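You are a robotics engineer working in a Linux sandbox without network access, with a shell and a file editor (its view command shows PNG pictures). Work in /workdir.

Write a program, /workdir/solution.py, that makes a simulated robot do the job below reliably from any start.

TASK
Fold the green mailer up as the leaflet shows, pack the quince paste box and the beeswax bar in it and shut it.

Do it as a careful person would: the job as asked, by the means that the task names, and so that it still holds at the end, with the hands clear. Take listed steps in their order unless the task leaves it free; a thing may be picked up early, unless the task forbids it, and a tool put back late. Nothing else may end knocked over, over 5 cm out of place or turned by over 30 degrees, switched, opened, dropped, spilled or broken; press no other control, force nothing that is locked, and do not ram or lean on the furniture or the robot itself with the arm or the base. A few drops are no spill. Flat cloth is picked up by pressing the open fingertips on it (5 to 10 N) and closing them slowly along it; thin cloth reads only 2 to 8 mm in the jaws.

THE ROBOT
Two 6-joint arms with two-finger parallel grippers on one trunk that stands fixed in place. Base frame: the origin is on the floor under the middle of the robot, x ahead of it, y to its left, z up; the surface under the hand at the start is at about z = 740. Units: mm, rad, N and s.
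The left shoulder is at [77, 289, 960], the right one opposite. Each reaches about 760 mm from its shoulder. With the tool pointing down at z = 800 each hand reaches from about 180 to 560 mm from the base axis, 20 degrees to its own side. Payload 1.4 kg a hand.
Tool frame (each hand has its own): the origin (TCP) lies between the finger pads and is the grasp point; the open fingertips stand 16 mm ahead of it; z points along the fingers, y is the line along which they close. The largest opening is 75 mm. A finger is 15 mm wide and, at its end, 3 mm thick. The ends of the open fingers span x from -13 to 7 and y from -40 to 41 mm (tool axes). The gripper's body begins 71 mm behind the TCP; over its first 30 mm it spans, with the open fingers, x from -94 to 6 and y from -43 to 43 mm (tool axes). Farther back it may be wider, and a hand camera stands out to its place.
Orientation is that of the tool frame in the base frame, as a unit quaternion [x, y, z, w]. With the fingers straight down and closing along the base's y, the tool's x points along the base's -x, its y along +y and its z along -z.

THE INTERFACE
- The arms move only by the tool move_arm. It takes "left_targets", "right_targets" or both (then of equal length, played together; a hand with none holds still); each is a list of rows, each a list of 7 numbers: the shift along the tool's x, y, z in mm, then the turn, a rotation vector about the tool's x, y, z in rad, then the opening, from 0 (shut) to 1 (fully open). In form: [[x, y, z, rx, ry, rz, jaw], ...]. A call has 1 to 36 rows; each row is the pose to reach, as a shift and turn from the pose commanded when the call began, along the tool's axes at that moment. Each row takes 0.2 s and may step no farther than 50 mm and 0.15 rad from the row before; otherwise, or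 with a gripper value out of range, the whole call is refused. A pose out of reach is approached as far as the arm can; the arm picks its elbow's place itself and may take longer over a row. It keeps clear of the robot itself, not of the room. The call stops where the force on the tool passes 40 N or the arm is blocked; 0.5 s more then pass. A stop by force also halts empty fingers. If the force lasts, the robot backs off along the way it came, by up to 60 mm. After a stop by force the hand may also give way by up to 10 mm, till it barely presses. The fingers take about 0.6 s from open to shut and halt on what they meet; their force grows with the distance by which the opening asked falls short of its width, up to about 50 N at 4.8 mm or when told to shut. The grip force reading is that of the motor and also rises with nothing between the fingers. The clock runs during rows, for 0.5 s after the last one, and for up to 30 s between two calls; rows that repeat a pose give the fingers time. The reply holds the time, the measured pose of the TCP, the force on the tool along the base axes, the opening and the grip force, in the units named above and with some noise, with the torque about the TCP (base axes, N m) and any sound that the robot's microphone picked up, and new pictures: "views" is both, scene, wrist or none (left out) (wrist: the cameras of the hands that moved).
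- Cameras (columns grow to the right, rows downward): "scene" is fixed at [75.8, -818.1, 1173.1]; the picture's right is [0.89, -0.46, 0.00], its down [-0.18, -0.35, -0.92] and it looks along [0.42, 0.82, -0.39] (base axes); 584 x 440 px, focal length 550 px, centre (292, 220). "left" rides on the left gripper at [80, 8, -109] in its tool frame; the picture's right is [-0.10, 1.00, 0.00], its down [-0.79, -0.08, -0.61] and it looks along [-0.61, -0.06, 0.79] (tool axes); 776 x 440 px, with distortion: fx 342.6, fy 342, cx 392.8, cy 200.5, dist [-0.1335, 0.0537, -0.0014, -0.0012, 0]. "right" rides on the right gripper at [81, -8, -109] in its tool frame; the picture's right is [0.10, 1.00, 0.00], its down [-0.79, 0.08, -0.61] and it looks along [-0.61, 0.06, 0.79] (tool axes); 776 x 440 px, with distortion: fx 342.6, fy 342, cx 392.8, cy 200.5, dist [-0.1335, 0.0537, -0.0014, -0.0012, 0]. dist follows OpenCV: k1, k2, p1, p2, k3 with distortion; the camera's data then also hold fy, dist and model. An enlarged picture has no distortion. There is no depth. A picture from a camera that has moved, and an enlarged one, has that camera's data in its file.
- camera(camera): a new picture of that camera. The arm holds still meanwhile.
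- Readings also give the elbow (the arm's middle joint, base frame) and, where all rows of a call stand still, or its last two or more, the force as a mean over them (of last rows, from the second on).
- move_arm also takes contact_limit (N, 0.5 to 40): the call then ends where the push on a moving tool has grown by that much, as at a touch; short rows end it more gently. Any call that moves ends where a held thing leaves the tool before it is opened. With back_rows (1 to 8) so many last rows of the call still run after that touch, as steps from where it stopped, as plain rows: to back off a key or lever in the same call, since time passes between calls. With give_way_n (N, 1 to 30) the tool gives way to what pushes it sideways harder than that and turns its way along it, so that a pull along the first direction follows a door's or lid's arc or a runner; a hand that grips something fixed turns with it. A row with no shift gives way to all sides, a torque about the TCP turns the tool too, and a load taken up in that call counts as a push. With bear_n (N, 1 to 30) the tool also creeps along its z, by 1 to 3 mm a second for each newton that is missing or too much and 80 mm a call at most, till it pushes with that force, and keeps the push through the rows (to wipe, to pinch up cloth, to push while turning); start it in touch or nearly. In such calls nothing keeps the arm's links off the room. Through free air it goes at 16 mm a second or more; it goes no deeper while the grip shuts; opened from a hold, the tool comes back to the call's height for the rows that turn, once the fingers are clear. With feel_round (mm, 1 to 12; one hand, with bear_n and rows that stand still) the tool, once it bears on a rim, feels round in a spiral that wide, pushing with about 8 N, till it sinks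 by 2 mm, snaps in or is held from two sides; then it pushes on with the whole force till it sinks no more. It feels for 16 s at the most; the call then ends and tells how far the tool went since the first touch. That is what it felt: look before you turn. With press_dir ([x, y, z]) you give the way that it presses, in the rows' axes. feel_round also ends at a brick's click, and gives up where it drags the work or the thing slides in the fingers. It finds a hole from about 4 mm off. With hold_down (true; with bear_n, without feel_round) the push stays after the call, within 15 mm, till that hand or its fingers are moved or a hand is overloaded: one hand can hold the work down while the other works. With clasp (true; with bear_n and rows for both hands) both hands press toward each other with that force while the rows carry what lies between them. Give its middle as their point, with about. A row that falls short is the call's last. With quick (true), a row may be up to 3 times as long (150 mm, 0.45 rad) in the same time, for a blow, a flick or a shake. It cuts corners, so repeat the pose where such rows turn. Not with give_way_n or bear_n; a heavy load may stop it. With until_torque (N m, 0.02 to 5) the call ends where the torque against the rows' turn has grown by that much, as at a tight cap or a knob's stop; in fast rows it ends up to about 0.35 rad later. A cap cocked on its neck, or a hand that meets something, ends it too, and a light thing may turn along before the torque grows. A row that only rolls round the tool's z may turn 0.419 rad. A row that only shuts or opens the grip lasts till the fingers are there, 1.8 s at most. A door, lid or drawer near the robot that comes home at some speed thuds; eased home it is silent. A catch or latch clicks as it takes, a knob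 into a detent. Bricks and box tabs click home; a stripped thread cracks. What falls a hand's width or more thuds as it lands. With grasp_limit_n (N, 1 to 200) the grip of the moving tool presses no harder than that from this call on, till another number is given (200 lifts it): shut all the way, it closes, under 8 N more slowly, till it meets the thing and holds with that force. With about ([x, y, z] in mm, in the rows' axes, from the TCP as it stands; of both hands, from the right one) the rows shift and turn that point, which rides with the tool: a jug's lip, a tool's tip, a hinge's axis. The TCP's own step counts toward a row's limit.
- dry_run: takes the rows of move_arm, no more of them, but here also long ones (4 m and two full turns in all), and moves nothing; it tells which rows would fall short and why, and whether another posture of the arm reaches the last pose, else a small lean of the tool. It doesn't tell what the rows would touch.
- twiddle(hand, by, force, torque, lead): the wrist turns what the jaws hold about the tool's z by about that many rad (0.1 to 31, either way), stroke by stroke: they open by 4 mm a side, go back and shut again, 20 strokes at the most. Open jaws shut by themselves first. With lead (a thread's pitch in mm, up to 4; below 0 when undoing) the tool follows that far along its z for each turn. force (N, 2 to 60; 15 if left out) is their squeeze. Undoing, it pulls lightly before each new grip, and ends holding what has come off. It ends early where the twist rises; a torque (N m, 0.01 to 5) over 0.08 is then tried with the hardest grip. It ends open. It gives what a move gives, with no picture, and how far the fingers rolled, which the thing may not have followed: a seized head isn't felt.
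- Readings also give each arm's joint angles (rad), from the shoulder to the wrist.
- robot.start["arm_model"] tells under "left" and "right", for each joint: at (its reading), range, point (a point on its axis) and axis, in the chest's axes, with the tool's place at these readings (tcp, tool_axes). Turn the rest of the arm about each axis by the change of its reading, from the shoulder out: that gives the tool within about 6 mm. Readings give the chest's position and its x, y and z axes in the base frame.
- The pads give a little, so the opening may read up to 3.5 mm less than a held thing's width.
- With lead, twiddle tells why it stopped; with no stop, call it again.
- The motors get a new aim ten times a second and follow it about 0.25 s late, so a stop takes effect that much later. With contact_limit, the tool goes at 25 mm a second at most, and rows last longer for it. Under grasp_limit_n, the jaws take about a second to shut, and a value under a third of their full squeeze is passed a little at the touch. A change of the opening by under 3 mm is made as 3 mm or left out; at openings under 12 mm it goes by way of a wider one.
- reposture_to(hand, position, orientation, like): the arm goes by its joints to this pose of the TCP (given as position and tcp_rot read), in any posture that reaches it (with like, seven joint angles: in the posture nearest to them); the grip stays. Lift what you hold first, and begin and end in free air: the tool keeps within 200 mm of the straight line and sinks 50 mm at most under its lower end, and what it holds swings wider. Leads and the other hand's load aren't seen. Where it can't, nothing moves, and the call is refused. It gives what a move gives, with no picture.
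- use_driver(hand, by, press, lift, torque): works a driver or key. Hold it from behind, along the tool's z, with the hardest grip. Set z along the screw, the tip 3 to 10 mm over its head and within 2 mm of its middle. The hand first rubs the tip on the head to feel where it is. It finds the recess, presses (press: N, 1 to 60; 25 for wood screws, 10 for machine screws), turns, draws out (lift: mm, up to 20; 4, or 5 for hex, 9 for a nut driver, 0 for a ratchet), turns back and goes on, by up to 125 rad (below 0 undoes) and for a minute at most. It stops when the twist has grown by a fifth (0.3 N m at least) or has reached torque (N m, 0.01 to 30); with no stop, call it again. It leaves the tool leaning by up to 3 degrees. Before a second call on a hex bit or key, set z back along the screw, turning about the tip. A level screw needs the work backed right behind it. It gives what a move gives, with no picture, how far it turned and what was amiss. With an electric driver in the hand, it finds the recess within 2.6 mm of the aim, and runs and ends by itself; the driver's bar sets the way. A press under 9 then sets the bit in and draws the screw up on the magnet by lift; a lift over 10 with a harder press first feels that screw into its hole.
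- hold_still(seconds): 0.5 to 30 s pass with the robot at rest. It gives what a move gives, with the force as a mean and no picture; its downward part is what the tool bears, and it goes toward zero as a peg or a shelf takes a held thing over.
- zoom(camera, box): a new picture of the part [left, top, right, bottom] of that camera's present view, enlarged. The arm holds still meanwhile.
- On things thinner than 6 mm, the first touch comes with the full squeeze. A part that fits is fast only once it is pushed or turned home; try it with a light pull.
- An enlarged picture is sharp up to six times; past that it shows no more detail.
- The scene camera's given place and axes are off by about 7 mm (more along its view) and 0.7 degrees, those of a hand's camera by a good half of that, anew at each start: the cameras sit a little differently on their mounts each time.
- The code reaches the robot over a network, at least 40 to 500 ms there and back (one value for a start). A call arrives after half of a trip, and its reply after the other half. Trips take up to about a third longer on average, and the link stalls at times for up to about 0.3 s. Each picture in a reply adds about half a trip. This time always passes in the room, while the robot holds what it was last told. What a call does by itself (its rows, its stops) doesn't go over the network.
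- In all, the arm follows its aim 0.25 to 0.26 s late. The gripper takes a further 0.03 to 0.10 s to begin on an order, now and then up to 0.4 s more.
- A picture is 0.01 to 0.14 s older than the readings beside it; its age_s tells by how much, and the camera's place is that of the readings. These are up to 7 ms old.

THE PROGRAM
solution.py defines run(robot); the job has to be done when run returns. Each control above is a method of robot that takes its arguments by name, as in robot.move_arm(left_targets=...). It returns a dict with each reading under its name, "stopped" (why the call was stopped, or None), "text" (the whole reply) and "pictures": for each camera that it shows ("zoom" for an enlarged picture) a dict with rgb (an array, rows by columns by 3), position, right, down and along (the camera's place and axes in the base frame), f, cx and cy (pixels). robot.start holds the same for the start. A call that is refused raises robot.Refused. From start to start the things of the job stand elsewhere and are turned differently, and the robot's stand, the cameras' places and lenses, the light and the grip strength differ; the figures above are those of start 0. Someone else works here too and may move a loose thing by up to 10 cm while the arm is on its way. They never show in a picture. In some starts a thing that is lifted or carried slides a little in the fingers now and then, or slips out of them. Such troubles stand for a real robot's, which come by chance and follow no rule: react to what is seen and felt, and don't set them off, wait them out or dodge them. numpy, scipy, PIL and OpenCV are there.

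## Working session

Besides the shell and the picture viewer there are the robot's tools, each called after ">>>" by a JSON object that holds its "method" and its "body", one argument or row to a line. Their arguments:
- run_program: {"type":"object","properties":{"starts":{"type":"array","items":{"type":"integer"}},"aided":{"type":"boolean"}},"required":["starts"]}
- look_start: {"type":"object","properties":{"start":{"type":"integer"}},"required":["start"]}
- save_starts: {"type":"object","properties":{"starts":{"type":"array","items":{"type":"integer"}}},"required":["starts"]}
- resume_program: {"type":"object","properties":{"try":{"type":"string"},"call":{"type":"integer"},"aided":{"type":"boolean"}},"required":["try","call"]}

Start 0 reads:
time: 0.0
left_position: [321.1, 95.5, 952.6]
left_tcp_rot: [0.003, 1.0, 0.002, 0.004]
left_contact_force: [-0.9, 0.5, 0.0]
left_moment: [-0.01, 0.0, -0.04]
left_opening: 75.1
left_finger_force: 0.1
left_joint angles: [0.593, 0.367, 0.0, 1.496, 1.276, 1.578, 0.588]
left_elbow: [154.9, 235.9, 1205.8]
right_position: [296.8, -153.6, 987.3]
right_tcp_rot: [-0.002, 1.0, 0.004, 0.001]
right_contact_force: [0.5, 0.3, -0.1]
right_moment: [0.03, -0.01, -0.02]
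right_opening: 75.1
right_finger_force: 0.1
right_joint angles: [0.48, 0.164, 0.0, 1.618, 1.354, 1.566, 0.476]
right_elbow: [115.9, -270.8, 1220.1]
chest position: [0.0, -0.0, 960.0]
chest axes: [[1.0, -0.0004, 0.0], [0.0004, 1.0, 0.0], [0.0, 0.0, 1.0]]
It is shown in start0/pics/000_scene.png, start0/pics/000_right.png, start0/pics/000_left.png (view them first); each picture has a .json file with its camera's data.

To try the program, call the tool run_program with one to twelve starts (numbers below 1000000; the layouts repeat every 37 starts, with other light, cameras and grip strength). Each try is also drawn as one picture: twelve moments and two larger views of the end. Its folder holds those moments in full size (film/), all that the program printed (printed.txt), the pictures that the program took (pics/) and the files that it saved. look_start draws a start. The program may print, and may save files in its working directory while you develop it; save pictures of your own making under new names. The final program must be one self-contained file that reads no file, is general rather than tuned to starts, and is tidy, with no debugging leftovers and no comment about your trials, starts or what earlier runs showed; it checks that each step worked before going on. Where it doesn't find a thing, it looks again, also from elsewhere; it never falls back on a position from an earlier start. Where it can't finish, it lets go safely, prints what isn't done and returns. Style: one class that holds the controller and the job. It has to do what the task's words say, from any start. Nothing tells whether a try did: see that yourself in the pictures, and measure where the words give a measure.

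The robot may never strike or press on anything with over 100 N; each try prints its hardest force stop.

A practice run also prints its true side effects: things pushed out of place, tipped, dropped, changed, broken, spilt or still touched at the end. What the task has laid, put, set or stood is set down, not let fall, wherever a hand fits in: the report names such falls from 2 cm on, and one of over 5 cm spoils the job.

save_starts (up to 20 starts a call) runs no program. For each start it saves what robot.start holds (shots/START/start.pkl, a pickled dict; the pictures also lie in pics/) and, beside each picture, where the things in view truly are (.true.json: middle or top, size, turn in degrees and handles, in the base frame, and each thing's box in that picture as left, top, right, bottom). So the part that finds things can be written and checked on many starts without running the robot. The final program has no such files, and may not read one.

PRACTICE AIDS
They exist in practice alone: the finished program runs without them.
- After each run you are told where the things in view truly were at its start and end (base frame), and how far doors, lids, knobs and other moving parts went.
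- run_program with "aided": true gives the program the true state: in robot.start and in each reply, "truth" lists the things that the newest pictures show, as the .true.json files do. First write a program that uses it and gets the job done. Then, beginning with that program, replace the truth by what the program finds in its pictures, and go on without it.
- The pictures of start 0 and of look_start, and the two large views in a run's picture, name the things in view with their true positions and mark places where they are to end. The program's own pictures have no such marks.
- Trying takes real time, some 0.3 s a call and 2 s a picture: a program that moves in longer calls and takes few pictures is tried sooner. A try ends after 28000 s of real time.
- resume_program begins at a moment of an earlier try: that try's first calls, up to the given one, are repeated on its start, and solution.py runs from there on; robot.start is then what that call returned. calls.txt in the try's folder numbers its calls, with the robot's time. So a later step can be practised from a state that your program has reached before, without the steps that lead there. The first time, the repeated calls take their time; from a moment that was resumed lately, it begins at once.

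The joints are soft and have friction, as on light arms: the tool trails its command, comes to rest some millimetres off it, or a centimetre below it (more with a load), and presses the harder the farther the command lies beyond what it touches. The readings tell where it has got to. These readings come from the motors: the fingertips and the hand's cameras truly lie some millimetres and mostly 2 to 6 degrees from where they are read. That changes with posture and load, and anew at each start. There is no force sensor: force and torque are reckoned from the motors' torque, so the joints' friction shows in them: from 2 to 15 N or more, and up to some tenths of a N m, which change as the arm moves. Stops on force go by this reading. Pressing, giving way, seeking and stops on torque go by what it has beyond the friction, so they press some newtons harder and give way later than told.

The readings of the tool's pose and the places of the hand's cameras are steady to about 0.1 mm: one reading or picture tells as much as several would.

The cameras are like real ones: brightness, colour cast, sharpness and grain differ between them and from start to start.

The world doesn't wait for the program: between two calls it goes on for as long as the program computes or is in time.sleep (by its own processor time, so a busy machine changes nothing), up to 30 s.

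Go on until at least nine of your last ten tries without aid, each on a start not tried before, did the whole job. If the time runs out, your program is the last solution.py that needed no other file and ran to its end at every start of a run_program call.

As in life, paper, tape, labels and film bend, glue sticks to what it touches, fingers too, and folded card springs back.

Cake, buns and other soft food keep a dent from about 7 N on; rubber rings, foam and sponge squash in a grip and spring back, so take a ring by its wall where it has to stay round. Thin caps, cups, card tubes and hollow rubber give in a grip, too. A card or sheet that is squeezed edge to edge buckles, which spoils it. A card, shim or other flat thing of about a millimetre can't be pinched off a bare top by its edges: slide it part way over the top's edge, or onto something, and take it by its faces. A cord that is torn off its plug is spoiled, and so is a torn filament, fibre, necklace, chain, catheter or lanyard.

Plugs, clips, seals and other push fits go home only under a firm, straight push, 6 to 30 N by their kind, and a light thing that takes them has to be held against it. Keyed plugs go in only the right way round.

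```bash
cd /workdir; ls -laR . | head -50; cat start0/pics/*.json; nproc; free -g; python3 -V
```

```text
.:
total 16
drwxr-xr-x  4 agent agent 4096 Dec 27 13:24 .
drwxr-xr-x 22 root  root  4096 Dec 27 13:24 ..
drwxr-xr-x  2 agent agent 4096 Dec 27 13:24 pics
drwxr-xr-x  3 agent agent 4096 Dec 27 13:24 start0

./pics:
total 8
drwxr-xr-x 2 agent agent 4096 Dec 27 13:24 .
drwxr-xr-x 4 agent agent 4096 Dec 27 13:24 ..

./start0:
total 12
drwxr-xr-x 3 agent agent 4096 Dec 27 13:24 .
drwxr-xr-x 4 agent agent 4096 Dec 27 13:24 ..
drwxr-xr-x 2 agent agent 4096 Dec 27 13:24 pics

./start0/pics:
total 1280
drwxr-xr-x 2 agent agent   4096 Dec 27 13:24 .
drwxr-xr-x 3 agent agent   4096 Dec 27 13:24 ..
-rw-r--r-- 1 agent agent    277 Jan  1  1970 000_left.json
-rw-r--r-- 1 agent agent 453329 Jan  1  1970 000_left.png
-rw-r--r-- 1 agent agent    277 Jan  1  1970 000_right.json
-rw-r--r-- 1 agent agent 476839 Jan  1  1970 000_right.png
-rw-r--r-- 1 agent agent    196 Jan  1  1970 000_scene.json
-rw-r--r-- 1 agent agent 354675 Jan  1  1970 000_scene.png
{"position": [240.3, 104.3, 1061.7], "right": [0.1013, 0.9948, 0.0048], "down": [0.7823, -0.0827, 0.6174], "along": [0.6147, -0.0588, -0.7866], "f": 342.6, "cx": 392.8, "cy": 200.5, "fy": 342.0, "dist": [-0.1335, 0.0537, -0.0014, -0.0012, 0], "model": "radial", "age_s": 0.039}{"position": [215.5, -162.6, 1096.1], "right": [-0.1009, 0.9948, 0.0072], "down": [0.7845, 0.0751, 0.6155], "along": [0.6118, 0.0677, -0.7881], "f": 342.6, "cx": 392.8, "cy": 200.5, "fy": 342.0, "dist": [-0.1335, 0.0537, -0.0014, -0.0012, 0], "model": "radial", "age_s": 0.041}{"position": [75.8, -818.1, 1173.1], "right": [0.8881, -0.4597, 0.0], "down": [-0.1794, -0.3466, -0.9207], "along": [0.4233, 0.8177, -0.3902], "f": 550.3, "cx": 292.0, "cy": 220.0, "age_s": 0.057}2
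               total        used        free      shared  buff/cache   available
Mem:               3           0           3           0           0           3
Swap:              0           0           0
Python 3.13.15
```

View /workdir/start0/pics/000_scene.png

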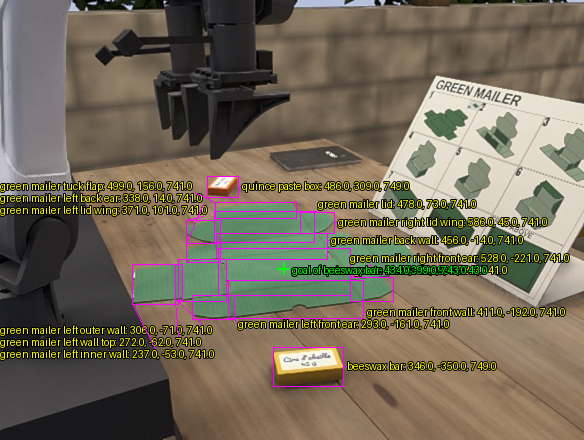

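View /workdir/start0/pics/000_right.png

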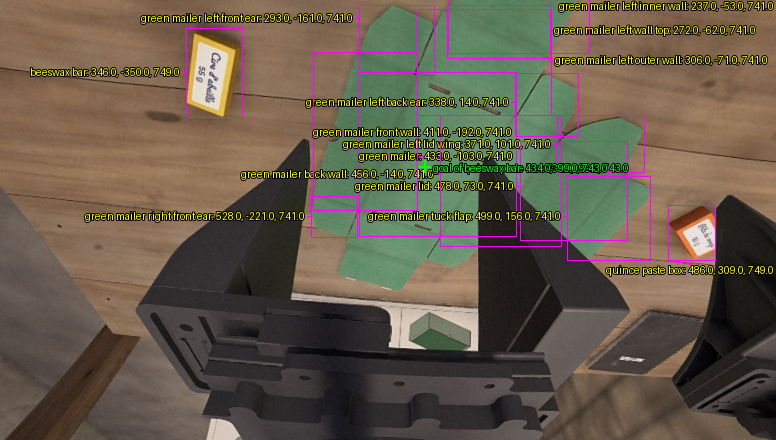

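View /workdir/start0/pics/000_left.png

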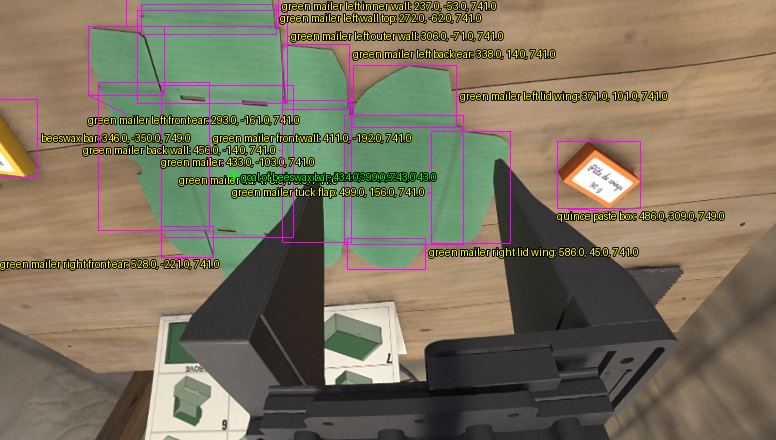

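>>> {"method": "save_starts", "body": {
  "starts": [0,1,2,3,4,5,6,7,8,9,10,11,12,13,14,15,16,17,18,19]
}}

```text
shots/0: start.pkl, pics/000_scene.true.json, pics/000_right.true.json, pics/000_left.true.json
shots/1: start.pkl, pics/000_scene.true.json, pics/000_right.true.json, pics/000_left.true.json
shots/2: start.pkl, pics/000_scene.true.json, pics/000_right.true.json, pics/000_left.true.json
shots/3: start.pkl, pics/000_scene.true.json, pics/000_right.true.json, pics/000_left.true.json
shots/4: start.pkl, pics/000_scene.true.json, pics/000_right.true.json, pics/000_left.true.json
shots/5: start.pkl, pics/000_scene.true.json, pics/000_right.true.json, pics/000_left.true.json
shots/6: start.pkl, pics/000_scene.true.json, pics/000_right.true.json, pics/000_left.true.json
shots/7: start.pkl, pics/000_scene.true.json, pics/000_right.true.json, pics/000_left.true.json
shots/8: start.pkl, pics/000_scene.true.json, pics/000_right.true.json, pics/000_left.true.json
shots/9: start.pkl, pics/000_scene.true.json, pics/000_right.true.json, pics/000_left.true.json
shots/10: start.pkl, pics/000_scene.true.json, pics/000_right.true.json, pics/000_left.true.json
shots/11: start.pkl, pics/000_scene.true.json, pics/000_right.true.json, pics/000_left.true.json
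shots/12: start.pkl, pics/000_scene.true.json, pics/000_right.true.json, pics/000_left.true.json
shots/13: start.pkl, pics/000_scene.true.json, pics/000_right.true.json, pics/000_left.true.json
shots/14: start.pkl, pics/000_scene.true.json, pics/000_right.true.json, pics/000_left.true.json
shots/15: start.pkl, pics/000_scene.true.json, pics/000_right.true.json, pics/000_left.true.json
shots/16: start.pkl, pics/000_scene.true.json, pics/000_right.true.json, pics/000_left.true.json
shots/17: start.pkl, pics/000_scene.true.json, pics/000_right.true.json, pics/000_left.true.json
shots/18: start.pkl, pics/000_scene.true.json, pics/000_right.true.json, pics/000_left.true.json
shots/19: start.pkl, pics/000_scene.true.json, pics/000_right.true.json, pics/000_left.true.json
```

```bash
cd /workdir; cat > solution.py <<'E'
def run(robot):
    print(robot.start.keys())
    print(robot.start['text'])
    print(robot.start['arm_model'])
    r=robot.zoom(camera='scene', box=[380,60,584,320])
    r=robot.zoom(camera='scene', box=[400,70,520,180])
    r=robot.zoom(camera='scene', box=[470,90,584,210])
    r=robot.zoom(camera='scene', box=[380,140,500,250])
    r=robot.zoom(camera='scene', box=[460,170,584,310])
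    r=robot.zoom(camera='scene', box=[120,170,400,340])
    print(r['text'])
    print(r.keys())
E
```

```text
(no output)
```

>>> {"method": "run_program", "body": {
  "starts": [0],
  "aided": true
}}

```text
start 0: the program ran to its end; ended at 1 s after 6 calls; force stops 0; side effects: none; picture: runs/002_start0/film.png
truly, at the start (base frame, mm): green mailer middle [433.0, -103.0, 741.0], turned -14.0 degrees; quince paste box middle [486.0, 309.0, 749.0], turned 53.0 degrees; green mailer inside top [434.0, -99.0, 743.0], turned -14.0 degrees; beeswax bar middle [346.0, -350.0, 749.0], turned -18.0 degrees; green mailer left lid wing middle [371.0, 101.0, 741.0], turned to 0.0 degrees (shut 90.0, open 0.0); green mailer left back ear middle [338.0, 14.0, 741.0], turned to 0.0 degrees (shut 90.0, open 0.0); green mailer left front ear middle [293.0, -161.0, 741.0], turned to -0.0 degrees (shut 90.0, open 0.0); green mailer left outer wall middle [306.0, -71.0, 741.0], turned to -0.0 degrees (shut 90.0, open 0.0); green mailer lid middle [478.0, 73.0, 741.0], turned to -0.0 degrees (shut 90.0, open 0.0); green mailer left wall top middle [272.0, -62.0, 741.0], turned to 0.0 degrees (shut 90.0, open 0.0); green mailer left inner wall middle [237.0, -53.0, 741.0], turned to 0.0 degrees (shut 90.0, open 0.0); green mailer back wall middle [456.0, -14.0, 741.0], turned to -0.0 degrees (shut 90.0, open 0.0); green mailer front wall middle [411.0, -192.0, 741.0], turned to 0.0 degrees (shut 90.0, open 0.0); green mailer tuck flap middle [499.0, 156.0, 741.0], turned to -0.0 degrees (shut 90.0, open 0.0); green mailer right lid wing middle [586.0, 45.0, 741.0], turned to 0.0 degrees (shut 90.0, open 0.0); green mailer right front ear middle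 [528.0, -221.0, 741.0], turned to -0.0 degrees (shut 90.0, open 0.0)
truly, at the end (base frame, mm): green mailer middle [433.0, -103.0, 741.0], turned -14.0 degrees; quince paste box middle [486.0, 309.0, 749.0], turned 53.0 degrees; green mailer inside top [434.0, -99.0, 743.0], turned -14.0 degrees; beeswax bar middle [346.0, -350.0, 749.0], turned -18.0 degrees; green mailer left lid wing middle [371.0, 101.0, 741.0], turned to 0.0 degrees (shut 90.0, open 0.0); green mailer left back ear middle [338.0, 14.0, 741.0], turned to 0.0 degrees (shut 90.0, open 0.0); green mailer left front ear middle [293.0, -161.0, 741.0], turned to -0.0 degrees (shut 90.0, open 0.0); green mailer left outer wall middle [306.0, -71.0, 741.0], turned to -0.0 degrees (shut 90.0, open 0.0); green mailer lid middle [478.0, 73.0, 741.0], turned to -0.0 degrees (shut 90.0, open 0.0); green mailer left wall top middle [272.0, -62.0, 741.0], turned to 0.0 degrees (shut 90.0, open 0.0); green mailer left inner wall middle [237.0, -53.0, 741.0], turned to 0.0 degrees (shut 90.0, open 0.0); green mailer back wall middle [456.0, -14.0, 741.0], turned to -0.0 degrees (shut 90.0, open 0.0); green mailer front wall middle [411.0, -192.0, 741.0], turned to 0.0 degrees (shut 90.0, open 0.0); green mailer tuck flap middle [499.0, 156.0, 741.0], turned to -0.0 degrees (shut 90.0, open 0.0); green mailer right lid wing middle [586.0, 45.0, 741.0], turned to 0.0 degrees (shut 90.0, open 0.0); green mailer right front ear middle [528.0, -221.0, 741.0], turned to -0.0 degrees (shut 90.0, open 0.0)
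truly, parts that move: green mailer left lid wing turns from 90 (shut) to 0 (open) degrees: 0 at the start, 0 to 0 on the way, 0 at the end; green mailer left back ear turns from 90 (shut) to 0 (open) degrees: 0 at the start, 0 to 0 on the way, 0 at the end; green mailer left front ear turns from 90 (shut) to 0 (open) degrees: -0 at the start, -0 to -0 on the way, -0 at the end; green mailer left outer wall turns from 90 (shut) to 0 (open) degrees: -0 at the start, -0 to -0 on the way, -0 at the end; green mailer lid turns from 90 (shut) to 0 (open) degrees: -0 at the start, -0 to -0 on the way, -0 at the end; green mailer left wall top turns from 90 (shut) to 0 (open) degrees: 0 at the start, 0 to 0 on the way, 0 at the end; green mailer left inner wall turns from 90 (shut) to 0 (open) degrees: 0 at the start, 0 to 0 on the way, 0 at the end; green mailer back wall turns from 90 (shut) to 0 (open) degrees: -0 at the start, -0 to -0 on the way, -0 at the end
contact_force', 'right_moment', 'right_opening', 'right_finger_force', 'right_joint angles', 'right_elbow', 'chest position', 'chest axes', 'truth', 'pictures', 'arm_model'])
time: 0.0
left_position: [321.1, 95.5, 952.6]
left_tcp_rot: [0.003, 1.0, 0.002, 0.004]
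left_contact_force: [-0.9, 0.5, 0.0]
left_moment: [-0.01, 0.0, -0.04]
left_opening: 75.1
left_finger_force: 0.1
left_joint angles: [0.593, 0.367, 0.0, 1.496, 1.276, 1.578, 0.588]
left_elbow: [154.9, 235.9, 1205.8]
right_position: [296.8, -153.6, 987.3]
right_tcp_rot: [-0.002, 1.0, 0.004, 0.001]
right_contact_force: [0.5, 0.3, -0.1]
right_moment: [0.03, -0.01, -0.02]
right_opening: 75.1
right_finger_force: 0.1
right_joint angles: [0.48, 0.164, 0.0, 1.618, 1.354, 1.566, 0.476]
right_elbow: [115.9, -270.8, 1220.1]
chest position: [0.0, -0.0, 960.0]
chest axes: [[1.0, -0.0004, 0.0], [0.0004, 1.0, 0.0], [0.0, 0.0, 1.0]]
{'left': {'at': [0.59324, 0.36687, 0.0, 1.4961, 1.27514, 1.5769, 0.58887], 'range': [[-2.58309, 3.01942], [-1.53589, 2.05949], [0.0, 0.0], [0.03491, 3.05433], [-1.53589, 1.53589], [0.03491, 3.10669], [-2.05949, 2.05949]], 'point': [[60.0, 300.0, -40.9], [76.6, 288.8, 0.0], [76.6, 288.8, 0.0], [155.1, 235.9, 246.4], [363.9, 95.0, 233.3], [396.9, 72.8, 159.5], [364.4, 95.0, 124.0]], 'axis': [[0.0, 0.0, -1.0], [0.5591, 0.8291, 0.0], [0.0, 0.0, 0.0], [0.5591, 0.8291, 0.0], [0.5591, 0.8291, 0.0], [0.8291, -0.5591, 0.0035], [-0.0063, -0.0031, 1.0]], 'slides': [False, False, False, False, False, False, False], 'tcp': [321.2, 95.6, -7.2], 'tool_axes': [[-1.0, 0.0045, -0.0063], [0.0045, 1.0, 0.0032], [0.0063, 0.0031, -1.0]]}, 'right': {'at': [0.47909, 0.16476, 0.0, 1.61722, 1.3542, 1.56626, 0.47613], 'range': [[-2.58309, 3.01942], [-1.53589, 2.05949], [0.0, 0.0], [0.03491, 3.05433], [-1.53589, 1.53589], [0.03491, 3.10669], [-2.05949, 2.05949]], 'point': [[60.0, -300.0, -40.9], [77.7, -290.8, 0.0], [77.7, -290.8, 0.0], [116.2, -270.8, 260.4], [339.9, -154.5, 267.7], [375.3, -136.2, 193.9], [340.4, -154.2, 158.4]], 'axis': [[0.0, 0.0, 1.0], [-0.461, 0.8874, 0.0], [0.0, 0.0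, 0.0], [-0.461, 0.8874, 0.0], [-0.461, 0.8874, 0.0], [-0.8874, -0.461, -0.0053], [0.0026, 0.0066, -1.0]], 'slides': [False, False, False, False, False, False, False], 'tcp': [296.7, -153.4, 27.3], 'tool_axes': [[-1.0, -0.0031, -0.0026], [-0.0031, 1.0, 0.0065], [0.0026, 0.0066, -1.0]]}}
2.09 times; it has an f, cx and cy of its own
dict_keys(['stopped', 'text', '2.09 times; it has an f, cx and cy of its own', 'truth', 'pictures'])
```

```bash
cd /workdir; ls -R runs/002_start0 | head -50; cat shots/0/pics/000_scene.true.json; echo;  cat shots/0/pics/000_right.true.json; cat runs/002_start0/calls.txt
```

```text
runs/002_start0:
calls.txt
film
film.png
pics
printed.txt
solution.py

runs/002_start0/film:
00_0s.png
01_0s.png
02_0s.png
03_0s.png
04_0s.png
05_0s.png
06_1s.png
07_1s.png
08_1s.png
09_1s.png
10_1s.png
11_1s.png

runs/002_start0/pics:
000_left.json
000_left.png
000_right.json
000_right.png
000_scene.json
000_scene.png
001_zoom.json
001_zoom.png
002_zoom.json
002_zoom.png
003_zoom.json
003_zoom.png
004_zoom.json
004_zoom.png
005_zoom.json
005_zoom.png
006_zoom.json
006_zoom.png
{"time_s": 0.0, "things": [{"name": "green mailer", "centre": [433.0, -103.0, 741.0], "size": [196.0, 118.0, 3.0], "yaw": -14.0, "tilt": 0, "foot_top_z": [740.0, 743.0], "box": [218, 248, 350, 295]}, {"name": "quince paste box", "centre": [486.0, 309.0, 749.0], "size": [85.0, 48.0, 19.0], "yaw": 53.0, "tilt": 0, "foot_top_z": [740.0, 759.0], "box": [207, 176, 238, 197]}, {"name": "green mailer inside", "top": [434.0, -99.0, 743.0], "size": [152.0, 91.0], "yaw": -14.0}, {"name": "beeswax bar", "centre": [346.0, -350.0, 749.0], "size": [78.0, 42.0, 18.0], "yaw": -18.0, "tilt": 0, "foot_top_z": [740.0, 758.0], "box": [273, 347, 343, 386]}, {"name": "green mailer left lid wing", "centre": [371.0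, 101.0, 741.0], "handles": [[350.0, 118.0, 741.0]], "moves": "turns", "axis": [0.25, 0.97, 0.0], "pivot": [393.0, 92.0, 741.0], "now": 0.0, "shut_open": [90.0, 0.0], "box": [186, 220, 220, 243]}, {"name": "green mailer left back ear", "centre": [338.0, 14.0, 741.0], "handles": [[317.0, 15.0, 741.0]], "moves": "turns", "axis": [0.25, 0.97, 0.0], "pivot": [364.0, 10.0, 741.0], "now": 0.0, "shut_open": [90.0, 0.0], "box": [186, 243, 220, 262]}, {"name": "green mailer left front ear", "centre": [293.0, -161.0, 741.0], "handles": [[274.0, -152.0, 741.0]], "moves": "turns", "axis": [0.25, 0.97, 0.0], "pivot": [318.0, -169.0, 741.0], "now": -0.0, "shut_open": [90.0, 0.0], "box": [192, 295, 234, 319]}, {"name": "green mailer left outer wall", "centre": [306.0, -71.0, 741.0], "moves": "turns", "axis": [0.25, 0.97, 0.0], "pivot": [338.0, -79.0, 741.0], "now": -0.0, "shut_open": [90.0, 0.0], "box": [178, 259, 226, 301]}, {"name": "green mailer lid", "centre": [478.0, 73.0, 741.0], "moves": "turns", "axis": [0.97, -0.25, 0.0], "pivot": [464.0, 17.0, 741.0], "now": -0.0, "shut_open": [90.0, 0.0], "box": [214, 211, 314, 242]}, {"name": "green mailer left wall top", "centre": [272.0, -62.0, 741.0], "moves": "turns", "axis": [0.25, 0.97, 0.0], "pivot": [275.0, -63.0, 741.0], "now": 0.0, "shut_open": [90.0, 0.0], "box": [175, 264, 182, 300]}, {"name": "green mailer left inner wall", "centre": [237.0, -53.0, 741.0], "handles": [[214.0, -47.0, 741.0]], "moves": "turns", "axis": [0.25, 0.97, 0.0], "pivot": [268.0, -61.0, 741.0], "now": 0.0, "shut_open": [90.0, 0.0], "box": [132, 264, 178, 304]}, {"name": "green mailer back wall", "centre": [456.0, -14.0, 741.0], "moves": "turns", "axis": [0.97, -0.25, 0.0], "pivot": [448.0, -46.0, 741.0], "now": -0.0, "shut_open": [90.0, 0.0], "box": [216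, 233, 327, 259]}, {"name": "green mailer front wall", "centre": [411.0, -192.0, 741.0], "moves": "turns", "axis": [-0.97, 0.25, 0.0], "pivot": [419.0, -160.0, 741.0], "now": 0.0, "shut_open": [90.0, 0.0], "box": [228, 280, 363, 318]}, {"name": "green mailer tuck flap", "centre": [499.0, 156.0, 741.0], "handles": [[505.0, 176.0, 741.0]], "moves": "turns", "axis": [0.97, -0.25, 0.0], "pivot": [492.0, 128.0, 741.0], "now": -0.0, "shut_open": [90.0, 0.0], "box": [215, 202, 296, 218]}, {"name": "green mailer right lid wing", "centre": [586.0, 45.0, 741.0], "handles": [[612.0, 51.0, 741.0]], "moves": "turns", "axis": [-0.25, -0.97, 0.0], "pivot": [562.0, 49.0, 741.0], "now": 0.0, "shut_open": [90.0, 0.0], "box": [300, 212, 334, 233]}, {"name": "green mailer right front ear", "centre": [528.0, -221.0, 741.0], "handles": [[549.0, -222.0, 741.0]], "moves": "turns", "axis": [-0.25, -0.97, 0.0], "pivot": [502.0, -216.0, 741.0], "now": -0.0, "shut_open": [90.0, 0.0], "box": [350, 277, 393, 301]}]}
{"time_s": 0.0, "things": [{"name": "green mailer", "centre": [433.0, -103.0, 741.0], "size": [196.0, 118.0, 3.0], "yaw": -14.0, "tilt": 0, "foot_top_z": [740.0, 743.0], "box": [359, 72, 516, 236]}, {"name": "quince paste box", "centre": [486.0, 309.0, 749.0], "size": [85.0, 48.0, 19.0], "yaw": 53.0, "tilt": 0, "foot_top_z": [740.0, 759.0], "box": [668, 205, 715, 260]}, {"name": "green mailer inside", "top": [434.0, -99.0, 743.0], "size": [152.0, 91.0], "yaw": -14.0}, {"name": "beeswax bar", "centre": [346.0, -350.0, 749.0], "size": [78.0, 42.0, 18.0], "yaw": -18.0, "tilt": 0, "foot_top_z": [740.0, 758.0], "box": [186, 28, 242, 117]}, {"name": "green mailer left lid wing", "centre": [371.0, 101.0, 741.0], "handles": [[350.0, 118.0, 741.0]], "moves": "turns", "axis": [0.25, 0.97, 0.0], "pivot":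 [393.0, 92.0, 741.0], "now": 0.0, "shut_open": [90.0, 0.0], "box": [557, 115, 644, 172]}, {"name": "green mailer left back ear", "centre": [338.0, 14.0, 741.0], "handles": [[317.0, 15.0, 741.0]], "moves": "turns", "axis": [0.25, 0.97, 0.0], "pivot": [364.0, 10.0, 741.0], "now": 0.0, "shut_open": [90.0, 0.0], "box": [515, 73, 578, 136]}, {"name": "green mailer left front ear", "centre": [293.0, -161.0, 741.0], "handles": [[274.0, -152.0, 741.0]], "moves": "turns", "axis": [0.25, 0.97, 0.0], "pivot": [318.0, -169.0, 741.0], "now": -0.0, "shut_open": [90.0, 0.0], "box": [359, 5, 434, 75]}, {"name": "green mailer left outer wall", "centre": [306.0, -71.0, 741.0], "moves": "turns", "axis": [0.25, 0.97, 0.0], "pivot": [338.0, -79.0, 741.0], "now": -0.0, "shut_open": [90.0, 0.0], "box": [417, 9, 551, 115]}, {"name": "green mailer lid", "centre": [478.0, 73.0, 741.0], "moves": "turns", "axis": [0.97, -0.25, 0.0], "pivot": [464.0, 17.0, 741.0], "now": -0.0, "shut_open": [90.0, 0.0], "box": [520, 141, 627, 240]}, {"name": "green mailer left wall top", "centre": [272.0, -62.0, 741.0], "moves": "turns", "axis": [0.25, 0.97, 0.0], "pivot": [275.0, -63.0, 741.0], "now": 0.0, "shut_open": [90.0, 0.0], "box": [447, 5, 550, 58]}, {"name": "green mailer left inner wall", "centre": [237.0, -53.0, 741.0], "handles": [[214.0, -47.0, 741.0]], "moves": "turns", "axis": [0.25, 0.97, 0.0], "pivot": [268.0, -61.0, 741.0], "now": 0.0, "shut_open": [90.0, 0.0], "box": [448, -48, 589, 53]}, {"name": "green mailer back wall", "centre": [456.0, -14.0, 741.0], "moves": "turns", "axis": [0.97, -0.25, 0.0], "pivot": [448.0, -46.0, 741.0], "now": -0.0, "shut_open": [90.0, 0.0], "box": [440, 115, 561, 246]}, {"name": "green mailer front wall", "centre": [411.0, -192.0, 741.0], "moves": "turns", "axis": [-0.97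, 0.25, 0.0], "pivot": [419.0, -160.0, 741.0], "now": 0.0, "shut_open": [90.0, 0.0], "box": [313, 52, 417, 210]}, {"name": "green mailer tuck flap", "centre": [499.0, 156.0, 741.0], "handles": [[505.0, 176.0, 741.0]], "moves": "turns", "axis": [0.97, -0.25, 0.0], "pivot": [492.0, 128.0, 741.0], "now": -0.0, "shut_open": [90.0, 0.0], "box": [567, 176, 650, 260]}, {"name": "green mailer right lid wing", "centre": [586.0, 45.0, 741.0], "handles": [[612.0, 51.0, 741.0]], "moves": "turns", "axis": [-0.25, -0.97, 0.0], "pivot": [562.0, 49.0, 741.0], "now": 0.0, "shut_open": [90.0, 0.0]}, {"name": "green mailer right front ear", "centre": [528.0, -221.0, 741.0], "handles": [[549.0, -222.0, 741.0]], "moves": "turns", "axis": [-0.25, -0.97, 0.0], "pivot": [502.0, -216.0, 741.0], "now": -0.0, "shut_open": [90.0, 0.0], "box": [311, 196, 357, 237]}]}1 0.1 s zoom
2 0.2 s zoom
3 0.4 s zoom
4 0.6 s zoom
5 0.7 s zoom
6 0.8 s zoom
```

View /workdir/runs/002_start0/pics/001_zoom.png

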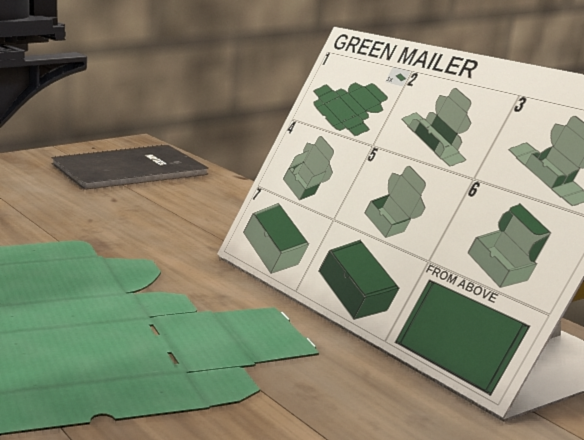

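View /workdir/runs/002_start0/pics/006_zoom.png

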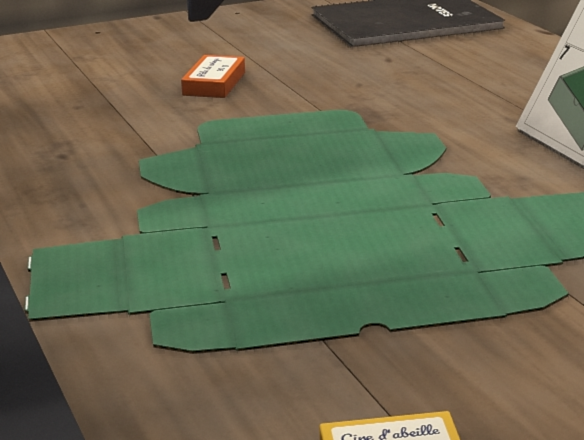

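View /workdir/runs/002_start0/film.png

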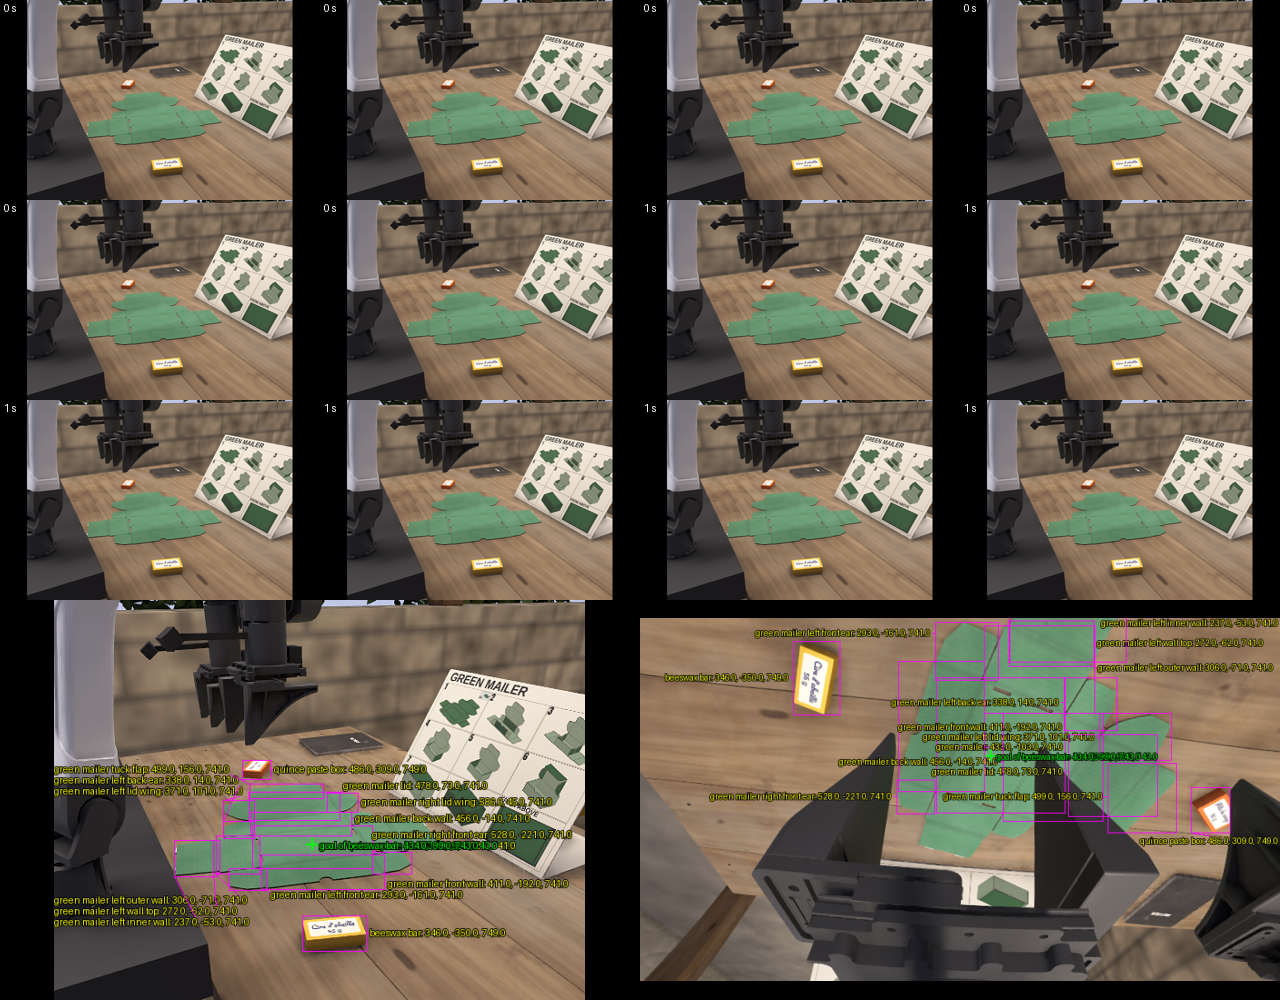

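```bash
cd /workdir; python3 -c "
from PIL import Image
ims=[Image.open(f'runs/002_start0/pics/00{i}_zoom.png') for i in (2,3,4,5)]
print([i.size for i in ims])
W=Image.new('RGB',(1200,900))
for k,i in enumerate(ims): W.paste(i,((k%2)*600,(k//2)*450))
W.save('pics/leaf.png')
ims=[Image.open(f'shots/{i}/pics/000_scene.png') for i in range(20)]
W=Image.new('RGB',(5*390,4*294))
for k,i in enumerate(ims): W.paste(i.resize((390,294)),((k%5)*390,(k//5)*294))
W.save('pics/all.png')
"
python3 - <<'E'
import json,glob
for s in range(20):
    T={}
    for c in ('scene','left','right'):
        for t in json.load(open(f'/workdir/shots/{s}/pics/000_{c}.true.json'))['things']: T[t['name']]=t
    print(s,[(n,t['centre'],t['size'],t['yaw']) for n,t in T.items() if 'tilt' in t], T['green mailer inside']['size'] if 'green mailer inside' in T else None)
E
```

```text
[(584, 440), (584, 440), (584, 440), (584, 440)]
0 [('green mailer', [433.0, -103.0, 741.0], [196.0, 118.0, 3.0], -14.0), ('quince paste box', [486.0, 309.0, 749.0], [85.0, 48.0, 19.0], 53.0), ('beeswax bar', [346.0, -350.0, 749.0], [78.0, 42.0, 18.0], -18.0)] [152.0, 91.0]
1 [('green mailer', [279.0, 91.0, 741.0], [196.0, 118.0, 3.0], -77.0), ('quince paste box', [381.0, 347.0, 749.0], [85.0, 48.0, 19.0], -132.0), ('beeswax bar', [475.0, -203.0, 749.0], [78.0, 42.0, 18.0], 108.0)] [152.0, 91.0]
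2 [('green mailer', [373.0, -18.0, 741.0], [196.0, 118.0, 3.0], -157.0), ('quince paste box', [354.0, 252.0, 749.0], [85.0, 48.0, 19.0], -157.0), ('beeswax bar', [339.0, -413.0, 749.0], [78.0, 42.0, 18.0], -126.0)] [152.0, 91.0]
3 [('green mailer', [312.0, -161.0, 741.0], [196.0, 118.0, 3.0], -142.0), ('quince paste box', [434.0, 173.0, 749.0], [85.0, 48.0, 19.0], -82.0), ('beeswax bar', [228.0, -406.0, 749.0], [78.0, 42.0, 18.0], 163.0)] [152.0, 91.0]
4 [('green mailer', [395.0, -9.0, 741.0], [196.0, 118.0, 3.0], -99.0), ('quince paste box', [544.0, 204.0, 749.0], [85.0, 48.0, 19.0], 60.0), ('beeswax bar', [527.0, -245.0, 749.0], [78.0, 42.0, 18.0], 70.0)] [152.0, 91.0]
5 [('green mailer', [440.0, -136.0, 741.0], [196.0, 118.0, 3.0], -93.0), ('quince paste box', [580.0, 202.0, 749.0], [85.0, 48.0, 19.0], -148.0), ('beeswax bar', [573.0, -419.0, 749.0], [78.0, 42.0, 18.0], 103.0)] [152.0, 91.0]
6 [('green mailer', [305.0, 28.0, 741.0], [196.0, 118.0, 3.0], -68.0), ('quince paste box', [508.0, 252.0, 749.0], [85.0, 48.0, 19.0], 176.0), ('beeswax bar', [328.0, -264.0, 749.0], [78.0, 42.0, 18.0], 132.0)] [152.0, 91.0]
7 [('green mailer', [444.0, 126.0, 741.0], [196.0, 118.0, 3.0], -132.0), ('quince paste box', [657.0, 319.0, 749.0], [85.0, 48.0, 19.0], -84.0), ('beeswax bar', [538.0, -228.0, 749.0], [78.0, 42.0, 18.0], -136.0)] [152.0, 91.0]
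8 [('green mailer', [438.0, 55.0, 741.0], [196.0, 118.0, 3.0], -114.0), ('quince paste box', [488.0, 378.0, 749.0], [85.0, 48.0, 19.0], 94.0), ('beeswax bar', [529.0, -341.0, 749.0], [78.0, 42.0, 18.0], 67.0)] [152.0, 91.0]
9 [('green mailer', [497.0, -8.0, 741.0], [196.0, 118.0, 3.0], 131.0), ('quince paste box', [462.0, 294.0, 749.0], [85.0, 48.0, 19.0], -64.0), ('beeswax bar', [449.0, -372.0, 749.0], [78.0, 42.0, 18.0], 138.0)] [152.0, 91.0]
10 [('green mailer', [445.0, -118.0, 741.0], [196.0, 118.0, 3.0], 31.0), ('quince paste box', [608.0, 191.0, 749.0], [85.0, 48.0, 19.0], 109.0), ('beeswax bar', [526.0, -414.0, 749.0], [78.0, 42.0, 18.0], -122.0)] [152.0, 91.0]
11 [('green mailer', [324.0, -78.0, 741.0], [196.0, 118.0, 3.0], -68.0), ('quince paste box', [320.0, 281.0, 749.0], [85.0, 48.0, 19.0], -91.0), ('beeswax bar', [283.0, -449.0, 749.0], [78.0, 42.0, 18.0], 76.0)] [152.0, 91.0]
12 [('green mailer', [436.0, 91.0, 741.0], [196.0, 118.0, 3.0], -81.0), ('quince paste box', [579.0, 464.0, 749.0], [85.0, 48.0, 19.0], 54.0), ('beeswax bar', [519.0, -208.0, 749.0], [78.0, 42.0, 18.0], -176.0)] [152.0, 91.0]
13 [('green mailer', [444.0, 84.0, 741.0], [196.0, 118.0, 3.0], -56.0), ('quince paste box', [458.0, 395.0, 749.0], [85.0, 48.0, 19.0], -163.0), ('beeswax bar', [530.0, -339.0, 749.0], [78.0, 42.0, 18.0], -37.0)] [152.0, 91.0]
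14 [('green mailer', [435.0, -82.0, 741.0], [196.0, 118.0, 3.0], -52.0), ('quince paste box', [517.0, 210.0, 749.0], [85.0, 48.0, 19.0], 74.0), ('beeswax bar', [383.0, -374.0, 749.0], [78.0, 42.0, 18.0], 174.0)] [152.0, 91.0]
15 [('green mailer', [312.0, -63.0, 741.0], [196.0, 118.0, 3.0], -84.0), ('quince paste box', [329.0, 341.0, 749.0], [85.0, 48.0, 19.0], 90.0), ('beeswax bar', [508.0, -264.0, 749.0], [78.0, 42.0, 18.0], 160.0)] [152.0, 91.0]
16 [('green mailer', [513.0, -86.0, 741.0], [196.0, 118.0, 3.0], 139.0), ('quince paste box', [369.0, 291.0, 749.0], [85.0, 48.0, 19.0], 55.0), ('beeswax bar', [591.0, -377.0, 749.0], [78.0, 42.0, 18.0], 52.0)] [152.0, 91.0]
17 [('green mailer', [386.0, 92.0, 741.0], [196.0, 118.0, 3.0], -62.0), ('quince paste box', [417.0, 376.0, 749.0], [85.0, 48.0, 19.0], 7.0), ('beeswax bar', [510.0, -211.0, 749.0], [78.0, 42.0, 18.0], -64.0)] [152.0, 91.0]
18 [('green mailer', [422.0, -140.0, 741.0], [196.0, 118.0, 3.0], -56.0), ('quince paste box', [440.0, 288.0, 749.0], [85.0, 48.0, 19.0], 166.0), ('beeswax bar', [545.0, -458.0, 749.0], [78.0, 42.0, 18.0], 174.0)] [152.0, 91.0]
19 [('green mailer', [299.0, -20.0, 741.0], [196.0, 118.0, 3.0], -65.0), ('quince paste box', [366.0, 311.0, 749.0], [85.0, 48.0, 19.0], 95.0), ('beeswax bar', [454.0, -371.0, 749.0], [78.0, 42.0, 18.0], 31.0)] [152.0, 91.0]
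```

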